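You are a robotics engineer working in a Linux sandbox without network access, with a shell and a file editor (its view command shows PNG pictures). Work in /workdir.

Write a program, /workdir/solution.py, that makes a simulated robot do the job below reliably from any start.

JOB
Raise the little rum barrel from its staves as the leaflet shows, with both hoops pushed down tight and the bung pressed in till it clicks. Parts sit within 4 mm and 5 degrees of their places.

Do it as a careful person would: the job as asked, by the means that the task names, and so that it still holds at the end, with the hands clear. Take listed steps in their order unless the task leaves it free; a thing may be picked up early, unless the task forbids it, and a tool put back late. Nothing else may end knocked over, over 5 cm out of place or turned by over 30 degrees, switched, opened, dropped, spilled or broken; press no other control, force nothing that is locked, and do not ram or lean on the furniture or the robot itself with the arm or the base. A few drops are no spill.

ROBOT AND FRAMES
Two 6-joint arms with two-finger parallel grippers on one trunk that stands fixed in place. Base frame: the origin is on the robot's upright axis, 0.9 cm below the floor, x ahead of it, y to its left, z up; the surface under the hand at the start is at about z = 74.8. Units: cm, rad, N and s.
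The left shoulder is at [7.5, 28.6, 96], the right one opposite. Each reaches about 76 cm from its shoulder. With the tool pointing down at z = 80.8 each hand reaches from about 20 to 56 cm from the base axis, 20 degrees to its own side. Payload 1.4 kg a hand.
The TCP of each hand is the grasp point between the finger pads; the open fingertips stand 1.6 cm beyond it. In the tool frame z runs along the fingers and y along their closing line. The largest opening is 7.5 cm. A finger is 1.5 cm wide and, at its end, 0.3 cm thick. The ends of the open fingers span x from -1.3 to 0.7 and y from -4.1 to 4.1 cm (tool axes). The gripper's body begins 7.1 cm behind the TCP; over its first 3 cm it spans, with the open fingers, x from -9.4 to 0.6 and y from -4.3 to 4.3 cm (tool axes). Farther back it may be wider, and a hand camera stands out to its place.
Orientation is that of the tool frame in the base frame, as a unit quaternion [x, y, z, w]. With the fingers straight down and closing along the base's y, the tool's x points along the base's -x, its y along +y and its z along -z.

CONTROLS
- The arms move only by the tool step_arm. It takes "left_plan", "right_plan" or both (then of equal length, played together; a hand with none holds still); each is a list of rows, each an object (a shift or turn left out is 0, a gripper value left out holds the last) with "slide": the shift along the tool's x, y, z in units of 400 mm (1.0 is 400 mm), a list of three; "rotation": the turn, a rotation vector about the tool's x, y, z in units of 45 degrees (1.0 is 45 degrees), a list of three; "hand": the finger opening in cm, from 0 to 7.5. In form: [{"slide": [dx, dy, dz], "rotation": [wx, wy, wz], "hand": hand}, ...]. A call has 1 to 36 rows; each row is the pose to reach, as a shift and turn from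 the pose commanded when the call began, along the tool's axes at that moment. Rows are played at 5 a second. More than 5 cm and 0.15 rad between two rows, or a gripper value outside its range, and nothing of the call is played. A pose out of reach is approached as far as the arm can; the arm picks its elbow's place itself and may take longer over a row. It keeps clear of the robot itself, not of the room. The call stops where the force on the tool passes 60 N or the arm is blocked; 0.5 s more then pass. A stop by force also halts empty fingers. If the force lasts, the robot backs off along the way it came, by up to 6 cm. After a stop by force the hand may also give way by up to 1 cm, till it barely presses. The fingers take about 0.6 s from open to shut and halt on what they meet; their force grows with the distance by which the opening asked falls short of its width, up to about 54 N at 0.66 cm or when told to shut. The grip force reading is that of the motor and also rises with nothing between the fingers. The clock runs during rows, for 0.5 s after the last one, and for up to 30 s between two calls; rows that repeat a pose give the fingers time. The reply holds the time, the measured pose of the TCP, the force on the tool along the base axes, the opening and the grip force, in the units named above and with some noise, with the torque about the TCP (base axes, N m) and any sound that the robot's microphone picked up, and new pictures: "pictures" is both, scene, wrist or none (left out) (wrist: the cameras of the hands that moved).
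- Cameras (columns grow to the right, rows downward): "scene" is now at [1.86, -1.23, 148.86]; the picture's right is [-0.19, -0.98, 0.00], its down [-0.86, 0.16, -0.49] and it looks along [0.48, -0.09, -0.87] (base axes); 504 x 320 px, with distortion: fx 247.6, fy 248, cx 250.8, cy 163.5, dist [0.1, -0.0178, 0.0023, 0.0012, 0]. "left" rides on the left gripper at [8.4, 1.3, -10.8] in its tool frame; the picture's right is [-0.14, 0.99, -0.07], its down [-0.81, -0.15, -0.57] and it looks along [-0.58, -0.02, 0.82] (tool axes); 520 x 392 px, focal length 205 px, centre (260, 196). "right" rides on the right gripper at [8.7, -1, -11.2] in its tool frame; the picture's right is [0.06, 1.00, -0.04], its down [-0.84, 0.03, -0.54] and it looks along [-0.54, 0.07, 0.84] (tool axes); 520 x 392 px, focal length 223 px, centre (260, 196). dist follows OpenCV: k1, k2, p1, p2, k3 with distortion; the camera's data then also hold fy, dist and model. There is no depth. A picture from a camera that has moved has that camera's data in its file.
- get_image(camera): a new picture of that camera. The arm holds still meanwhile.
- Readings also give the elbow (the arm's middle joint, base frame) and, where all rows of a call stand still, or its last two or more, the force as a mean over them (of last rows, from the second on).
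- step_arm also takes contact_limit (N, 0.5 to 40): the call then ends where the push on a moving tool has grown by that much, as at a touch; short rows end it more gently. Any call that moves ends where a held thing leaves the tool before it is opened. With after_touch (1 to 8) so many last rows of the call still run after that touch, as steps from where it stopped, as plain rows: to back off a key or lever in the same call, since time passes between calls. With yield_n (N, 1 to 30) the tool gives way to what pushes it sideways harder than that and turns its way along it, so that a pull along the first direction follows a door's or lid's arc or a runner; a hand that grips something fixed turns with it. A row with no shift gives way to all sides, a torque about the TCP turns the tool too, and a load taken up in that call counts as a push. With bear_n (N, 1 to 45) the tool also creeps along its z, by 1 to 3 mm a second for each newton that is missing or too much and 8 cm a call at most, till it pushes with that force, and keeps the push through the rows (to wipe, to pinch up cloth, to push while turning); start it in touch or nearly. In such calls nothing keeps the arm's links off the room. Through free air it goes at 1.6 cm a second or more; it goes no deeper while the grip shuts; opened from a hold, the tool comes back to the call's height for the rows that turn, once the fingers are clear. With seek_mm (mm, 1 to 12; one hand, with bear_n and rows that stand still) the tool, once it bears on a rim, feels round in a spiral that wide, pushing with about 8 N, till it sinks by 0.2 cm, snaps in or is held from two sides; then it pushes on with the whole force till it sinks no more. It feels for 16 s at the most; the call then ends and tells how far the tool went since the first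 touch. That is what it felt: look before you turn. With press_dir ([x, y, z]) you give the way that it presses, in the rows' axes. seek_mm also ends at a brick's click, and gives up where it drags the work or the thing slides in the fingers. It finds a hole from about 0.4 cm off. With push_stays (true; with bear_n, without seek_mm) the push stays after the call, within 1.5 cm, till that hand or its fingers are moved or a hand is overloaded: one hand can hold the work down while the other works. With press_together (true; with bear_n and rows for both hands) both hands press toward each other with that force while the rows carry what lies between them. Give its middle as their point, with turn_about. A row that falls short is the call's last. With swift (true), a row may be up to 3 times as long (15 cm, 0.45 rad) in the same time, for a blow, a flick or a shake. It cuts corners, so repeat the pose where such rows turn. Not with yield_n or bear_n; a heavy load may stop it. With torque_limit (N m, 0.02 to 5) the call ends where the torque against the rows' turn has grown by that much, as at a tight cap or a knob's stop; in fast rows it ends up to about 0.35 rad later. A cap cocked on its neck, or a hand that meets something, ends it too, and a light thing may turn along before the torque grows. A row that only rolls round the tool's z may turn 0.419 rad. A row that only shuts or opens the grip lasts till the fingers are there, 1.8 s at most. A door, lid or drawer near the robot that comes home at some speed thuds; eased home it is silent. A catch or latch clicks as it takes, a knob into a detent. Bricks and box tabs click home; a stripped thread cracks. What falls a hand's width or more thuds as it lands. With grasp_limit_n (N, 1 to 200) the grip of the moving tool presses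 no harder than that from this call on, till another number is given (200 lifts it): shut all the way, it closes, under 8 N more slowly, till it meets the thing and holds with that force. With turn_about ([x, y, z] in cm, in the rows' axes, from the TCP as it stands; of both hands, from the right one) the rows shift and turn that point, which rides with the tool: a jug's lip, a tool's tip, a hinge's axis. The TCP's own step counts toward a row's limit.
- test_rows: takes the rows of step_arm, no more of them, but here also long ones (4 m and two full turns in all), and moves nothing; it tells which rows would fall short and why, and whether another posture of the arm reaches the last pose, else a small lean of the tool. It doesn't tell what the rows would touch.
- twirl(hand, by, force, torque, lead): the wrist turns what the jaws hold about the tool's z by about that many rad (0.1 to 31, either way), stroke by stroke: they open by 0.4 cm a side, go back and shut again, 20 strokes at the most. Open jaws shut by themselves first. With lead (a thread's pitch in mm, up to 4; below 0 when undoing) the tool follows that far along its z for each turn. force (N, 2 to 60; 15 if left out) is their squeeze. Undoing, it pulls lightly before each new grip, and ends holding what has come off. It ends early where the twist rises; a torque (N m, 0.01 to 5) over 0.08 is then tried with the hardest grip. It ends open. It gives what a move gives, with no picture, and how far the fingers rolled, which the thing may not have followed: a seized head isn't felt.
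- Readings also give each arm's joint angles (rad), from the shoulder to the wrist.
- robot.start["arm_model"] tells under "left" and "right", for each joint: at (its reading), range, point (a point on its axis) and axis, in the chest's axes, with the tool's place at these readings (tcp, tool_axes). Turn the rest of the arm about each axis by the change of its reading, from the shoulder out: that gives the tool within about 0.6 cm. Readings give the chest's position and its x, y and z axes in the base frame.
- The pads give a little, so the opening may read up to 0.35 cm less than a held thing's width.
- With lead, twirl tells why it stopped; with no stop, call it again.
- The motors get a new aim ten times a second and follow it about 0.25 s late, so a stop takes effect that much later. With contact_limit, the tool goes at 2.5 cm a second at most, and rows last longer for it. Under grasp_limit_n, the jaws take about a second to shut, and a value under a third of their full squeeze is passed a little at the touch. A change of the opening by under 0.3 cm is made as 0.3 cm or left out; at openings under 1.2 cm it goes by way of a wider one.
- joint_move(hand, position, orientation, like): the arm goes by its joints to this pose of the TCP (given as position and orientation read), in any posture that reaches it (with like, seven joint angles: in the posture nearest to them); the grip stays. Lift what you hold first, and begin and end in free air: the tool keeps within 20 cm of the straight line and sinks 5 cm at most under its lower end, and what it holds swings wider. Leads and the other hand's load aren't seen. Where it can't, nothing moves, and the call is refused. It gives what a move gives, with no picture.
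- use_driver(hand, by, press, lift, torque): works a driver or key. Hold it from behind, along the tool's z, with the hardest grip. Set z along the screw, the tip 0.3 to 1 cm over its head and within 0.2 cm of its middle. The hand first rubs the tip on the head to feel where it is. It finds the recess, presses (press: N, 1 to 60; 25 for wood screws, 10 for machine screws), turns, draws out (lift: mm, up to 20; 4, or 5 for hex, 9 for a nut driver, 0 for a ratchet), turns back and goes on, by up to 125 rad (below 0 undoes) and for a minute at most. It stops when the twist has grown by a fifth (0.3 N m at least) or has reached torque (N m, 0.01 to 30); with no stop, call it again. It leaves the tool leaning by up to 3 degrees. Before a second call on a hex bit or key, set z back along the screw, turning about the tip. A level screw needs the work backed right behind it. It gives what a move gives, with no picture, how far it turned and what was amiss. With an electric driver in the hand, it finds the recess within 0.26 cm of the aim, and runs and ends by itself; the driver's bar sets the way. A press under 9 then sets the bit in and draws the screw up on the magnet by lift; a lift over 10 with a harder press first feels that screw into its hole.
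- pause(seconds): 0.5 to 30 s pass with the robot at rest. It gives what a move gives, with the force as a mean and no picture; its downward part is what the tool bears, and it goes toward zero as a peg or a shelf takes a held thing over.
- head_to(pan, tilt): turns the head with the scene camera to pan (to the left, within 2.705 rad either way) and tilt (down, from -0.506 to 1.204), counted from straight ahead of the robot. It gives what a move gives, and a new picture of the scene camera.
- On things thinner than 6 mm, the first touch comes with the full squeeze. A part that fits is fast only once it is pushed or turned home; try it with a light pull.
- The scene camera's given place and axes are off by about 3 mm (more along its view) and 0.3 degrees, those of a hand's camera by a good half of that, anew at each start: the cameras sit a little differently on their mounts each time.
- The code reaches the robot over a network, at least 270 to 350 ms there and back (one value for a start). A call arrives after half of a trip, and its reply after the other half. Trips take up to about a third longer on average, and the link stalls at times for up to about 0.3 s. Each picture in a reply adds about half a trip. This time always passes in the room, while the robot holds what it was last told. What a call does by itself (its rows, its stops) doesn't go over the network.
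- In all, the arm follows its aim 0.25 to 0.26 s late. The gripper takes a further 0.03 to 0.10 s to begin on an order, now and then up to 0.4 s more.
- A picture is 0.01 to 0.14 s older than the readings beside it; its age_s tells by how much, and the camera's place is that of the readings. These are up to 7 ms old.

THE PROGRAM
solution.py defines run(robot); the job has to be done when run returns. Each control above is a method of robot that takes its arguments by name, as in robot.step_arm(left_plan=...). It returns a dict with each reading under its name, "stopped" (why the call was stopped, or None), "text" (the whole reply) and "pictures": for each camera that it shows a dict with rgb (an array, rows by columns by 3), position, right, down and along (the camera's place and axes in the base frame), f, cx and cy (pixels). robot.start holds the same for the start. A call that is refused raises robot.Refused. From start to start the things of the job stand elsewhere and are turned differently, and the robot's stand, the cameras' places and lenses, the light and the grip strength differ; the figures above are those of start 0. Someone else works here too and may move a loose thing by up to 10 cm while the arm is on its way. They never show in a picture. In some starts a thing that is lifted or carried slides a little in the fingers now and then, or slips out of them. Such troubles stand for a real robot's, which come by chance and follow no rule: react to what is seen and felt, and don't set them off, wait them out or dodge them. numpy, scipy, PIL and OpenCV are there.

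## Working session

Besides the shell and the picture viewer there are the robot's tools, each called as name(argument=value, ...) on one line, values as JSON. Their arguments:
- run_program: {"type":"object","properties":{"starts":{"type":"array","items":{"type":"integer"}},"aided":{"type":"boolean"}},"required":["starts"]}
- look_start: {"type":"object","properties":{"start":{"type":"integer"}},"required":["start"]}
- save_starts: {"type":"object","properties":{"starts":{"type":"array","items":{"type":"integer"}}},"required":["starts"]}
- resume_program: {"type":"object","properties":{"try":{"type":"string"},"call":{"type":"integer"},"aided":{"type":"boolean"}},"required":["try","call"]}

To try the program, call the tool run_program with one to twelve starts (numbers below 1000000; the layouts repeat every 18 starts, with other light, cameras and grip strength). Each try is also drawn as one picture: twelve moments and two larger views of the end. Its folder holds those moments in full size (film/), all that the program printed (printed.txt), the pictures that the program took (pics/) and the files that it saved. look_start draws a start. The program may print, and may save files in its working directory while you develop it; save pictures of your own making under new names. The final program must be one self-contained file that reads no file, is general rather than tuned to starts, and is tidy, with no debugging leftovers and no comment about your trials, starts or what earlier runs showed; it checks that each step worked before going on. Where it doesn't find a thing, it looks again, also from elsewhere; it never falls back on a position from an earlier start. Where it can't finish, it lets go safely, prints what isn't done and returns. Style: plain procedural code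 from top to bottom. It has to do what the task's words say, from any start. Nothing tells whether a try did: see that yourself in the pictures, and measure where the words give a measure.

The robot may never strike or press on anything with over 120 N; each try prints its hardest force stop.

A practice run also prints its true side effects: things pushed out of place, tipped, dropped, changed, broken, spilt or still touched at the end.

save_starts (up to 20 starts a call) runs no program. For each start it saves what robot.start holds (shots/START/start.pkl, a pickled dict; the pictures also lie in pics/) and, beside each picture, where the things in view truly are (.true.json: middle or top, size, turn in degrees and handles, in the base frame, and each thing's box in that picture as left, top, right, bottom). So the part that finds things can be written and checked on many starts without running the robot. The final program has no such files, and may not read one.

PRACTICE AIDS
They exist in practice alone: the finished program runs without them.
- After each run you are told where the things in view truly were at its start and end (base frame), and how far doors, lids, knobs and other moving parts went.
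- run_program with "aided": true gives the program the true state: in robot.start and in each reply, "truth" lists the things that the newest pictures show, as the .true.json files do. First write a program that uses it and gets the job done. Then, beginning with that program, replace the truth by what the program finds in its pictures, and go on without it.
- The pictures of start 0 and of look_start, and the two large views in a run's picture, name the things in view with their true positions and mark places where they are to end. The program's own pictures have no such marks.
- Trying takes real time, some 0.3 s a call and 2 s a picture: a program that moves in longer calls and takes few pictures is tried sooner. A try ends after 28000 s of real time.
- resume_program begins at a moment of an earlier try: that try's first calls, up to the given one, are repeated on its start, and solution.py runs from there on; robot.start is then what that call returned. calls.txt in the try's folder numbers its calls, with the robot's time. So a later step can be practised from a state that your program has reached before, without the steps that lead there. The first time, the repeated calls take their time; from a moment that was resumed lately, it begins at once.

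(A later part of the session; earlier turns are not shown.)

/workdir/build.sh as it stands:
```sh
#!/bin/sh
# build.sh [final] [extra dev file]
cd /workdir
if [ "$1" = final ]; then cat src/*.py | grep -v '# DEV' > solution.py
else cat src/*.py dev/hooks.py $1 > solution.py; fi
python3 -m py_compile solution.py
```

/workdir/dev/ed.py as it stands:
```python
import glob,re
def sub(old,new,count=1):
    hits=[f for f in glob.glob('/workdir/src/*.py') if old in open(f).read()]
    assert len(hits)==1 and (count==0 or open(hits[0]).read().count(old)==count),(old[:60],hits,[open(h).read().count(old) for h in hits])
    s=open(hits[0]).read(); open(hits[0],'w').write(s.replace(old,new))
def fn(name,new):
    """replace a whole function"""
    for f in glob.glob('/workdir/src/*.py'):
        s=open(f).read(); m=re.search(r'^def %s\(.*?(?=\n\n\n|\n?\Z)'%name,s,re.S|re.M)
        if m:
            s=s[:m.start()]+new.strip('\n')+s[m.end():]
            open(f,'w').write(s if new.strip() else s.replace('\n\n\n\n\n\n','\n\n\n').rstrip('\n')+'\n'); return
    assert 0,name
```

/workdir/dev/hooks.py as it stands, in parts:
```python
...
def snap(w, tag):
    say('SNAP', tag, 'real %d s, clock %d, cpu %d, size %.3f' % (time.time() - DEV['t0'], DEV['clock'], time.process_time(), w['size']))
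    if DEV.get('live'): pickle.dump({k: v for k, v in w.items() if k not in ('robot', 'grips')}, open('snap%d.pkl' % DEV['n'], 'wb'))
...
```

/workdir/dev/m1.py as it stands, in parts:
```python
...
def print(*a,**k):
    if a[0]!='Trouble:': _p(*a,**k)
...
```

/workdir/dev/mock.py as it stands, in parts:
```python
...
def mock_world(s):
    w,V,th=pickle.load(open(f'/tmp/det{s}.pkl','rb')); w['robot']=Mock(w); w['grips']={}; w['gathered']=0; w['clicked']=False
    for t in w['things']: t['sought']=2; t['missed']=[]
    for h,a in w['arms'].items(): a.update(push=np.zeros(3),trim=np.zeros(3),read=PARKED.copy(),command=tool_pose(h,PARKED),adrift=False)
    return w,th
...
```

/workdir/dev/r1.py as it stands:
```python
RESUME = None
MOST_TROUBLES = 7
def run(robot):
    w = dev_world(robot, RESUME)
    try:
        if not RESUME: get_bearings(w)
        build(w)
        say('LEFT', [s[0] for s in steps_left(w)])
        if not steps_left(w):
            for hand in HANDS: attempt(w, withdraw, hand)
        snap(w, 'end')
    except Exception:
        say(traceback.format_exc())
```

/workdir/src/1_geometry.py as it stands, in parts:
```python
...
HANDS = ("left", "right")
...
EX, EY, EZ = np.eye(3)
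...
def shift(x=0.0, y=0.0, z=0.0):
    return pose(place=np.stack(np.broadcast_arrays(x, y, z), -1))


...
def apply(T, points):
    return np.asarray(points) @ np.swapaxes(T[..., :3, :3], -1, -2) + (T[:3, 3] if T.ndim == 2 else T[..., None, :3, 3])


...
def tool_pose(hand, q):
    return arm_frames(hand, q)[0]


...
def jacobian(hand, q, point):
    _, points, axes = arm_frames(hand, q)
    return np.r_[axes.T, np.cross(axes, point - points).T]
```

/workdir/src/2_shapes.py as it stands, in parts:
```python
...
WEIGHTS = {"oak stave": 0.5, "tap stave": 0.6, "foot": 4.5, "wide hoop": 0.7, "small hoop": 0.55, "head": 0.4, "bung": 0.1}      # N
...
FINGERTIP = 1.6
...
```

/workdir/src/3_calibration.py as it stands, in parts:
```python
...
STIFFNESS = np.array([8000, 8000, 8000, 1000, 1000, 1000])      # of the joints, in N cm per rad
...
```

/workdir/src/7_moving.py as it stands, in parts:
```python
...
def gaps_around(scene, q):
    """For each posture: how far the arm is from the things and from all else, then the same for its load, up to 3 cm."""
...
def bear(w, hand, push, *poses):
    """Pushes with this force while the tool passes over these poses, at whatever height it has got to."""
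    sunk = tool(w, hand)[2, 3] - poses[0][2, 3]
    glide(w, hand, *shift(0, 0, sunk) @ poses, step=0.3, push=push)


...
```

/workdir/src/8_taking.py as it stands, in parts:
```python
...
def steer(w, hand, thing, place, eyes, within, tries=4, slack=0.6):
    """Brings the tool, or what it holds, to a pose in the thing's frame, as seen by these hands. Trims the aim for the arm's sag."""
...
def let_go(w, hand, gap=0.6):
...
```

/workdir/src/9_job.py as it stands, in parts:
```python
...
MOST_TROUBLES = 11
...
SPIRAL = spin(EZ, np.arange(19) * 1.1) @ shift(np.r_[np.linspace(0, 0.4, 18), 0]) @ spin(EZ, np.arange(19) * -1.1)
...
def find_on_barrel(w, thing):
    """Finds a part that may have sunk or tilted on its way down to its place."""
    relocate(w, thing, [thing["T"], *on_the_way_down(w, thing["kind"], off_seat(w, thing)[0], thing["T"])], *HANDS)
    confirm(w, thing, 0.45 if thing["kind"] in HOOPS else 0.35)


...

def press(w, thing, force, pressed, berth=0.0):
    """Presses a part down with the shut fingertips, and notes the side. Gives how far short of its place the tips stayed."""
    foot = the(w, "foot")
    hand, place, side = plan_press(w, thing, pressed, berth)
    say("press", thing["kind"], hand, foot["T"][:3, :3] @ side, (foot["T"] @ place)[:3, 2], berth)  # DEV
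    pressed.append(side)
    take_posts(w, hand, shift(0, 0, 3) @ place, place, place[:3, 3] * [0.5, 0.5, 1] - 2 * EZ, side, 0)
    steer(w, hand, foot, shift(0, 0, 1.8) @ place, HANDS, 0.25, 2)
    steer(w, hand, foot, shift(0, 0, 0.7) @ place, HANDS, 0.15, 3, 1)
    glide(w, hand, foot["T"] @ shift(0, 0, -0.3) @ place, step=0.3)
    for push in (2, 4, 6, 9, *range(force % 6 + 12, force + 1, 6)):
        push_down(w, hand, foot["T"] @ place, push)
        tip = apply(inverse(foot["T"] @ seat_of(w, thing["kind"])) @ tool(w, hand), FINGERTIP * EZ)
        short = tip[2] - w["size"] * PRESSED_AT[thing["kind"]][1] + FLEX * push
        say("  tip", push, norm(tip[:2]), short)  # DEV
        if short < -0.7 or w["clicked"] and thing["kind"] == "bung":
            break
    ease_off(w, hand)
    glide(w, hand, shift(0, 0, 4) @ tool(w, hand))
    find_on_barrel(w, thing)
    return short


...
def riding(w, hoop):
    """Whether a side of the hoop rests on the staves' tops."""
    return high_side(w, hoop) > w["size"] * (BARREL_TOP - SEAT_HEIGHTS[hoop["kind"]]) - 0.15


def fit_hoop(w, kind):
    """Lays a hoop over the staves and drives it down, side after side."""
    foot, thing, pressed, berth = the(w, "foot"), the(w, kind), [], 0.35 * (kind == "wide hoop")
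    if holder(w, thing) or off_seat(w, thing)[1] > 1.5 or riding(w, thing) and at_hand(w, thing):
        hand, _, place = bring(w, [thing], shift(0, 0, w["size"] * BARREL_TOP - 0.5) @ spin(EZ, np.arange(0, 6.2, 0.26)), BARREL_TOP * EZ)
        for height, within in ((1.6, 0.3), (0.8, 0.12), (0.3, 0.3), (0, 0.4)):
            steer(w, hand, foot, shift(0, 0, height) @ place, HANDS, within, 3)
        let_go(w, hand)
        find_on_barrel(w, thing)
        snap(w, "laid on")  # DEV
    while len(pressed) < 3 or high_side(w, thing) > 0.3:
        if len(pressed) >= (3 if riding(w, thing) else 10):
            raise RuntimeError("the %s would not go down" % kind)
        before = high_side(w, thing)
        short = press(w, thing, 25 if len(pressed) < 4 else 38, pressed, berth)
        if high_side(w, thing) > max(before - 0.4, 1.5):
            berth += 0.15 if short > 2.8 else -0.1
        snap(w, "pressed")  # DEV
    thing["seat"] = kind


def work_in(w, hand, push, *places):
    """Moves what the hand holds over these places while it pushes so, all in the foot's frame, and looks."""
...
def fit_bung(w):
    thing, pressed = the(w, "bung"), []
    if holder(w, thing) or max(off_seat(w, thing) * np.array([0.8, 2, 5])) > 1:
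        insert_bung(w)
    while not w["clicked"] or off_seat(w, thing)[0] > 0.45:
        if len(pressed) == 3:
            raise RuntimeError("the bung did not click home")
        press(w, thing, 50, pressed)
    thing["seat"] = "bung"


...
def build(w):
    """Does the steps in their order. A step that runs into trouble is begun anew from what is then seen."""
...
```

```bash
cd /workdir && grep -n "STIFFNESS\s*=\|WEIGHTS\s*=" src/*.py && cp -r src src_bak043 && python3 - <<'E'
exec(open('/workdir/dev/ed.py').read())
fn('strain','''
def strain(w, hand, q, push):
    """How far the soft joints' commands have to lead them, to push so with the fingertips, or with a held thing that they also bear."""
    arm, T = w["arms"][hand], tool_pose(hand, q)
    if arm["held"]:
        return (push + WEIGHTS[arm["held"]["kind"]] * EZ) @ jacobian(hand, q, (T @ arm["grip"])[:3, 3])[3:] / STIFFNESS
    return push @ jacobian(hand, q, apply(T, FINGERTIP * EZ))[3:] / STIFFNESS
''')
E
grep -n "work_in\|bear(" src/*.py; awk '$1>=1546 && $1<=1620' runs/041_start58/log.txt | cut -c1-170 | grep -v "  steer"
```

```text
src/2_shapes.py:120:WEIGHTS = {"oak stave": 0.5, "tap stave": 0.6, "foot": 4.5, "wide hoop": 0.7, "small hoop": 0.55, "head": 0.4, "bung": 0.1}      # N
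src/3_calibration.py:6:STIFFNESS = np.array([8000, 8000, 8000, 1000, 1000, 1000])      # of the joints, in N cm per rad
src/7_moving.py:168:def bear(w, hand, push, *poses):
src/7_moving.py:181:        bear(w, hand, -led * EZ, T)
src/9_job.py:271:            work_in(w, hand, -push * EZ, *seat @ SPIRAL)
src/9_job.py:390:def work_in(w, hand, push, *places):
src/9_job.py:393:    bear(w, hand, foot[:3, :3] @ push, *foot @ places @ inverse(w["arms"][hand]["grip"]))
src/9_job.py:406:        work_in(w, hand, -3 * EZ, seat @ shift(-0.6) @ spin(EY, HEAD_DIP))
src/9_job.py:409:            work_in(w, hand, 7 * tilt * seat[:3, 0] - 4 * EZ, *seat @ shift(2 * tilt) @ wiggle @ spin(EY, tilt))
src/9_job.py:412:                work_in(w, hand, -push * EZ, *seat @ SPIRAL)
src/9_job.py:413:        work_in(w, hand, -EZ, seat)
src/9_job.py:434:        work_in(w, hand, -push * EZ, *seat @ SPIRAL[:1 if push == 3 else None])
1546   inspect 10 0.81 0.81 [-0.   -0.   -0.    0.08 -0.1  -0.01]
1546     look lr smal 83/314 head 86/130 wide 89/100 foot 68/29 tap  78/33
1546   off seat small hoop 0.67 [0.17 0.19] [6.62 4.43] 0.84
1546 SNAP pressed real 3476 s, clock 2658, cpu 158, size 0.941
1546   off seat small hoop 0.67 [0.17 0.19] [6.62 4.43] 0.84
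1546   off seat small hoop 0.67 [0.17 0.19] [6.62 4.43] 0.84
1546 TROUBLE the small hoop would not go down 2 ['attempt', 'fit_hoop']
1546 SNAP step small hoop real 3476 s, clock 2658, cpu 158, size 0.941
1547      . l [ 32.87  43.02 106.4 ] op 0.00 F [ 2 -1  1] e [-1  2 -2 -3  2  0]
1549      . r [ 37.78 -41.39 105.02] op 0.93 F [ 0  0 -2] e [  70   50   38 -183 -102 -132]
1550      . r [ 32.7  -42.91 106.41] op 0.93 F [ 0  1 -2] e [ 0 -5  5 -5  2 -3]
1551   off seat small hoop 0.67 [0.17 0.19] [6.62 4.43] 0.84
1551   off seat small hoop 0.67 [0.17 0.19] [6.62 4.43] 0.84
1551 placing [1.25 1.53]
1551 take small hoop [43.72 11.05 90.1 ] left costs [3.5 4.1] grip [ 4.74 -2.04  2.  ] [-0.05 -0.52 -0.85] 2.10
1552      . l [44.53 15.06 96.82] op 2.11 F [ 2 -1  3] e [3 2 0 5 3 0]
1554     look l smal 81/147 head 80/56 oak  29/60 oak  58/59 wide 80/82
1555      . l [46.37 14.48 94.3 ] op 2.11 F [-2  1  0] e [ 0  3 -2  3  1 -1]
1556     look l smal 84/136 head 74/52 oak  27/60 foot 81/76 wide 75/82
1557      . l [47.28 14.18 92.63] op 2.11 F [-2  0  0] e [ 1  2 -2  7  0  1]
1558     look l smal 78/123 head 68/44 oak  32/60 foot 81/68 wide 75/80
1559      . l [47.43 14.18 92.67] op 0.18 F [-1  2  1] e [-1  1 -1  0 -1  0]
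1560      . l [47.16 14.22 97.62] op 0.18 F [ 0 -1 -6] e [ 0 17  9  4 -6  3]
1561   inspect 21 0.77 0.77 [ 0.01 -0.02 -0.   -0.02 -0.04 -0.14]
1561     look l *smal 76/135 oak  36/50 wide 9/85 foot 81/25 oak  40/54
1561   study
1561 SNAP held real 3511 s, clock 2693, cpu 159, size 0.941
1562      . l [47.48 15.19 95.22] op 0.18 F [ 0  0 -1] e [ 1 12  1  8 11 -3]
1564      . r [38.91  0.69 95.45] op 0.93 F [-1  0 -1] e [-1  3  6  9  2 -4]
1567     look lr *smal 82/311 head 57/89 oak  48/67 oak  74/75 foot 87/216
1567   study
1567 SNAP over real 3544 s, clock 2704, cpu 160, size 0.941
1568      . l [47.58 14.93 93.83] op 0.18 F [ 2 -2  1] e [ 0 -3  4 -1  5  2]
1570     look lr *smal 81/314 head 82/109 oak  49/72 foot 83/213 oak  65/68
1571      . l [47.52 14.89 92.9 ] op 0.18 F [ 2 -1  1] e [-3  2 -1  6 -5 -1]
1573     look lr *smal 83/314 head 81/113 oak  51/67 foot 86/220 oak  63/59
1574      . l [47.5  14.87 92.88] op 0.18 F [ 1  0 -1] e [-1  2  0  5 -3  1]
1576     look lr *smal 82/314 head 80/114 oak  54/67 foot 84/219 oak  67/56
1577      . l [47.5  14.79 92.93] op 0.18 F [-4  1 -2] e [-2  0  1  4 -2  2]
1579     look lr *smal 83/314 head 80/114 oak  53/67 foot 85/218 oak  71/56
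1580      . l [47.62 14.71 92.67] op 0.18 F [-2  1  1] e [-2 -4  3 -3 -4 -3]
1582     look lr *smal 77/313 head 78/114 oak  39/70 foot 82/215 oak  76/54
1583      . l [47.85 14.72 92.55] op 0.18 F [0 0 2] e [ 2 -1 -9  3 -2 -5]
1585     look lr *smal 73/289 head 73/118 oak  48/72 foot 85/214 oak  70/51
1586      . l [48.09 14.71 92.64] op 0.96 F [0 0 2] e [  2  -4  -4 -14   2  -6]
1587      . l [46.2  15.68 95.24] op 0.96 F [ 0  0 -2] e [2 2 7 2 2 1]
1587   off seat small hoop 1.14 [-0.25  0.08] [ 0.64 -0.21] 0.73
1589   inspect 23 0.76 0.76 [-0.04 -0.02  0.01 -0.09  0.15 -0.15]
1589     look lr smal 75/308 head 67/123 oak  45/67 foot 84/228 oak  58/110
1589 SNAP laid on real 3593 s, clock 2722, cpu 162, size 0.941
1589   off seat small hoop 0.98 [-0.16 -0.07] [ 0.54 -2.9 ] 0.75
1589   off seat small hoop 0.98 [-0.16 -0.07] [ 0.54 -2.9 ] 0.75
1589 press small hoop left [ 0.14 -0.99 -0.  ] [ 0.29  0.04 -0.96] 0.00
1590      . r [ 32.7  -42.89 106.55] op 0.93 F [ 0  1 -4] e [ 0 -5  2 -1  0 -4]
1592      . l [44.09  6.33 96.49] op 0.00 F [-4  3 -1] e [ 1 -1  5 -2  1  5]
1594      . r [43.44 -3.24 90.43] op 0.93 F [-1 -2  1] e [ 0 -6  3  7  2 -5]
1597     look lr smal 78/299 head 53/125 wide 19/102 foot 80/133 oak  64/60
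1598      . l [44.04  6.33 95.26] op 0.00 F [ 0 -2  1] e [-3  2  0  4 -1 -2]
1600     look lr smal 74/280 head 55/119 wide 17/100 foot 79/131 oak  58/63
1601      . l [44.27  6.22 94.22] op 0.00 F [ 0  0 -1] e [ 1  4 -3 -4  4  1]
1603     look lr smal 74/263 head 54/109 wide 18/92 foot 79/126 oak  54/61
1604      . l [44.25  6.16 94.21] op 0.00 F [ 2 -1  0] e [ 1  4 -5 -4  2  1]
1606     look lr smal 72/263 head 52/109 wide 18/93 foot 78/126 oak  53/61
1607      . l [44.4   6.09 93.49] op 0.00 F [ 2 -1  3] e [ 1  0 -8 -6  4  0]
1608      . l [44.28  6.08 93.54] op 0.00 F [0 1 1] e [ 2  0 -2 -8 -1 -1]
1608   tip 2 5.13 1.29
1609      . l [44.28  6.08 93.5 ] op 0.00 F [1 0 2] e [  0   0   2 -11  -1  -1]
1609   tip 4 5.13 1.31
1610      . l [44.27  6.07 93.41] op 0.00 F [-2  3  4] e [  0   2   2 -11  -1   1]
1610   tip 6 5.13 1.28
1611      . l [44.27  6.06 93.22] op 0.00 F [ 2 -3  8] e [ -2   2   5 -15  -4  -3]
1611   tip 9 5.15 1.18
1612      . l [44.2   6.02 93.08] op 0.00 F [ 1  0 12] e [  1  -1   6 -15  -6   0]
1612   tip 13 5.18 1.16
1613      . l [44.17  6.05 92.93] op 0.00 F [-1  2 16] e [ -3   1   4 -11  -9  -2]
1613   tip 19 5.14 1.19
1614      . l [44.03  6.11 92.63] op 0.00 F [-1  1 23] e [  2   1   9 -10 -11  -2]
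1614   tip 25 5.05 1.07
1615      . l [44.44  6.06 93.18] op 0.00 F [ 2 -2  4] e [  2 -10  -2 -13  16  -1]
1616      . l [44.46  6.11 97.06] op 0.00 F [-4  4 -2] e [-2 -1  7 -6  2  0]
1616   off seat small hoop 0.92 [-0.19 -0.17] [ 0.38 -3.44] 0.73
1618   inspect 26 0.74 0.75 [ 0.03  0.04  0.    0.03  0.1  -0.15]
1618     look lr smal 74/273 head 56/126 wide 16/97 foot 80/133 oak  38/55
1618   off seat small hoop 0.80 [-0.16 -0.16] [-1.44 -1.19] 0.74
1618 SNAP pressed real 3696 s, clock 2773, cpu 164, size 0.941
1618   off seat small hoop 0.80 [-0.16 -0.16] [-1.44 -1.19] 0.74
1618   off seat small hoop 0.80 [-0.16 -0.16] [-1.44 -1.19] 0.74
1618 press small hoop left [-0.78 -0.63 -0.  ] [ 0.09 -0.11 -0.99] 0.00
1619      . r [ 32.64 -42.9  106.51] op 0.93 F [4 0 3] e [-1 -6  4 -2  0  2]
```

```bash
cd /workdir && python3 - <<'E'
exec(open('/workdir/dev/ed.py').read())
sub('''def press(w, thing, force, pressed, berth=0.0):
    """Presses a part down with the shut fingertips, and notes the side. Gives how far short of its place the tips stayed."""''',
'''def press(w, thing, force, pressed, berth=0.0, enough=-0.7):
    """Presses a part down with the shut fingertips, and notes the side. Gives how far short of its place the tips stayed.
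    It ends early when that is down to enough."""''')
sub('if short < -0.7 or w["clicked"]','if short < enough or w["clicked"]')
sub('''            steer(w, hand, foot, shift(0, 0, height) @ place, HANDS, within, 3)
        let_go(w, hand)
        find_on_barrel(w, thing)
        snap(w, "laid on")''','''            steer(w, hand, foot, shift(0, 0, height) @ place, HANDS, within, 3)
        for push in (4, 8, 12) if kind == "small hoop" else ():
            work_in(w, hand, -push * EZ, *place @ SPIRAL[:None if riding(w, thing) else 1])
        let_go(w, hand)
        find_on_barrel(w, thing)
        snap(w, "laid on")''')
sub('''        short = press(w, thing, 25 if len(pressed) < 4 else 38, pressed, berth)''',
'''        barely_on = kind == "small hoop" and before > 0.9      # a full press would cock it onto the staves' tops
        short = press(w, thing, 25 if len(pressed) < 4 else 38, pressed, berth, before - 0.45 if barely_on else -0.7)''')
sub('press(w, thing, 50, pressed)','press(w, thing, 56, pressed)')
E
python3 - <<'E'
import glob,re
for f in sorted(glob.glob('/workdir/runs/0[34]*_start*/log.txt')):
    m=re.findall(r'size ([\d.]+)',open(f).read())
    s=int(re.search(r'start(\d+)',f).group(1))
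    if m: print(s%18,m[-1],end='; ')
E
```

```text
15 0.993; 15 0.993; 15 0.993; 15 0.993; 0 1.065; 2 1.016; 13 0.979; 14 1.070; 0 1.066; 3 0.998; 4 0.941; 5 1.047; 14 1.070; 16 0.993; 1 1.054; 6 1.021; 7 0.954; 8 0.965; 9 0.985; 10 0.995; 11 0.993; 1 1.056; 6 1.021; 7 0.954; 8 0.966; 10 0.996; 11 0.994; 13 0.980; 14 1.073; 0 1.066; 1 1.053; 2 1.019; 3 0.995; 4 0.939; 5 1.047; 8 0.967; 9 0.986; 12 0.944; 15 0.992; 16 0.993; 17 1.087; 
```

```bash
cd /workdir && cat > dev/t24.py <<'E'
exec(open('/workdir/dev/mock.py').read())
import tracemalloc,resource
VERB=False
for name in ('placing_costs','taking_costs','plan_meeting','passing_costs','plan_press','site_costs','watch','free_places','plan_route'):
    def wrap(f,name=name):
        def g(*a,**k):
            base=tracemalloc.get_traced_memory()[0]; tracemalloc.reset_peak(); r=f(*a,**k); P[name]=max(P.get(name,0),(tracemalloc.get_traced_memory()[1]-base)>>20); return r
        return g
    globals()[name]=wrap(globals()[name])
P={}
w,th=mock_world(8); tracemalloc.start(); MOST_TROUBLES=3; build(w); print(P,resource.getrusage(0).ru_maxrss>>10)
E
python3 dev/t24.py; free -m
```

```text
{'site_costs': 121, 'taking_costs': 12, 'free_places': 19, 'placing_costs': 294, 'passing_costs': 35, 'plan_route': 75, 'plan_meeting': 41, 'watch': 11, 'plan_press': 12} 444
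               total        used        free      shared  buff/cache   available
Mem:            3984         394        3468          13         403        3590
Swap:              0           0           0
```

```bash
cd /workdir && python3 - <<'E'
exec(open('/workdir/dev/ed.py').read())
fn('clearance','''
def clearance(scene, q):
    q = np.reshape(q, (-1, 6))
    return np.concatenate([gaps_around(scene, q[first:first + 1000]).min(1) for first in range(0, len(q), 1000)])
''')
E
python3 dev/t24.py; ./build.sh dev/r1.py
```

```text
{'site_costs': 121, 'taking_costs': 12, 'free_places': 19, 'placing_costs': 79, 'passing_costs': 35, 'plan_route': 75, 'plan_meeting': 41, 'watch': 11, 'plan_press': 12} 232
```

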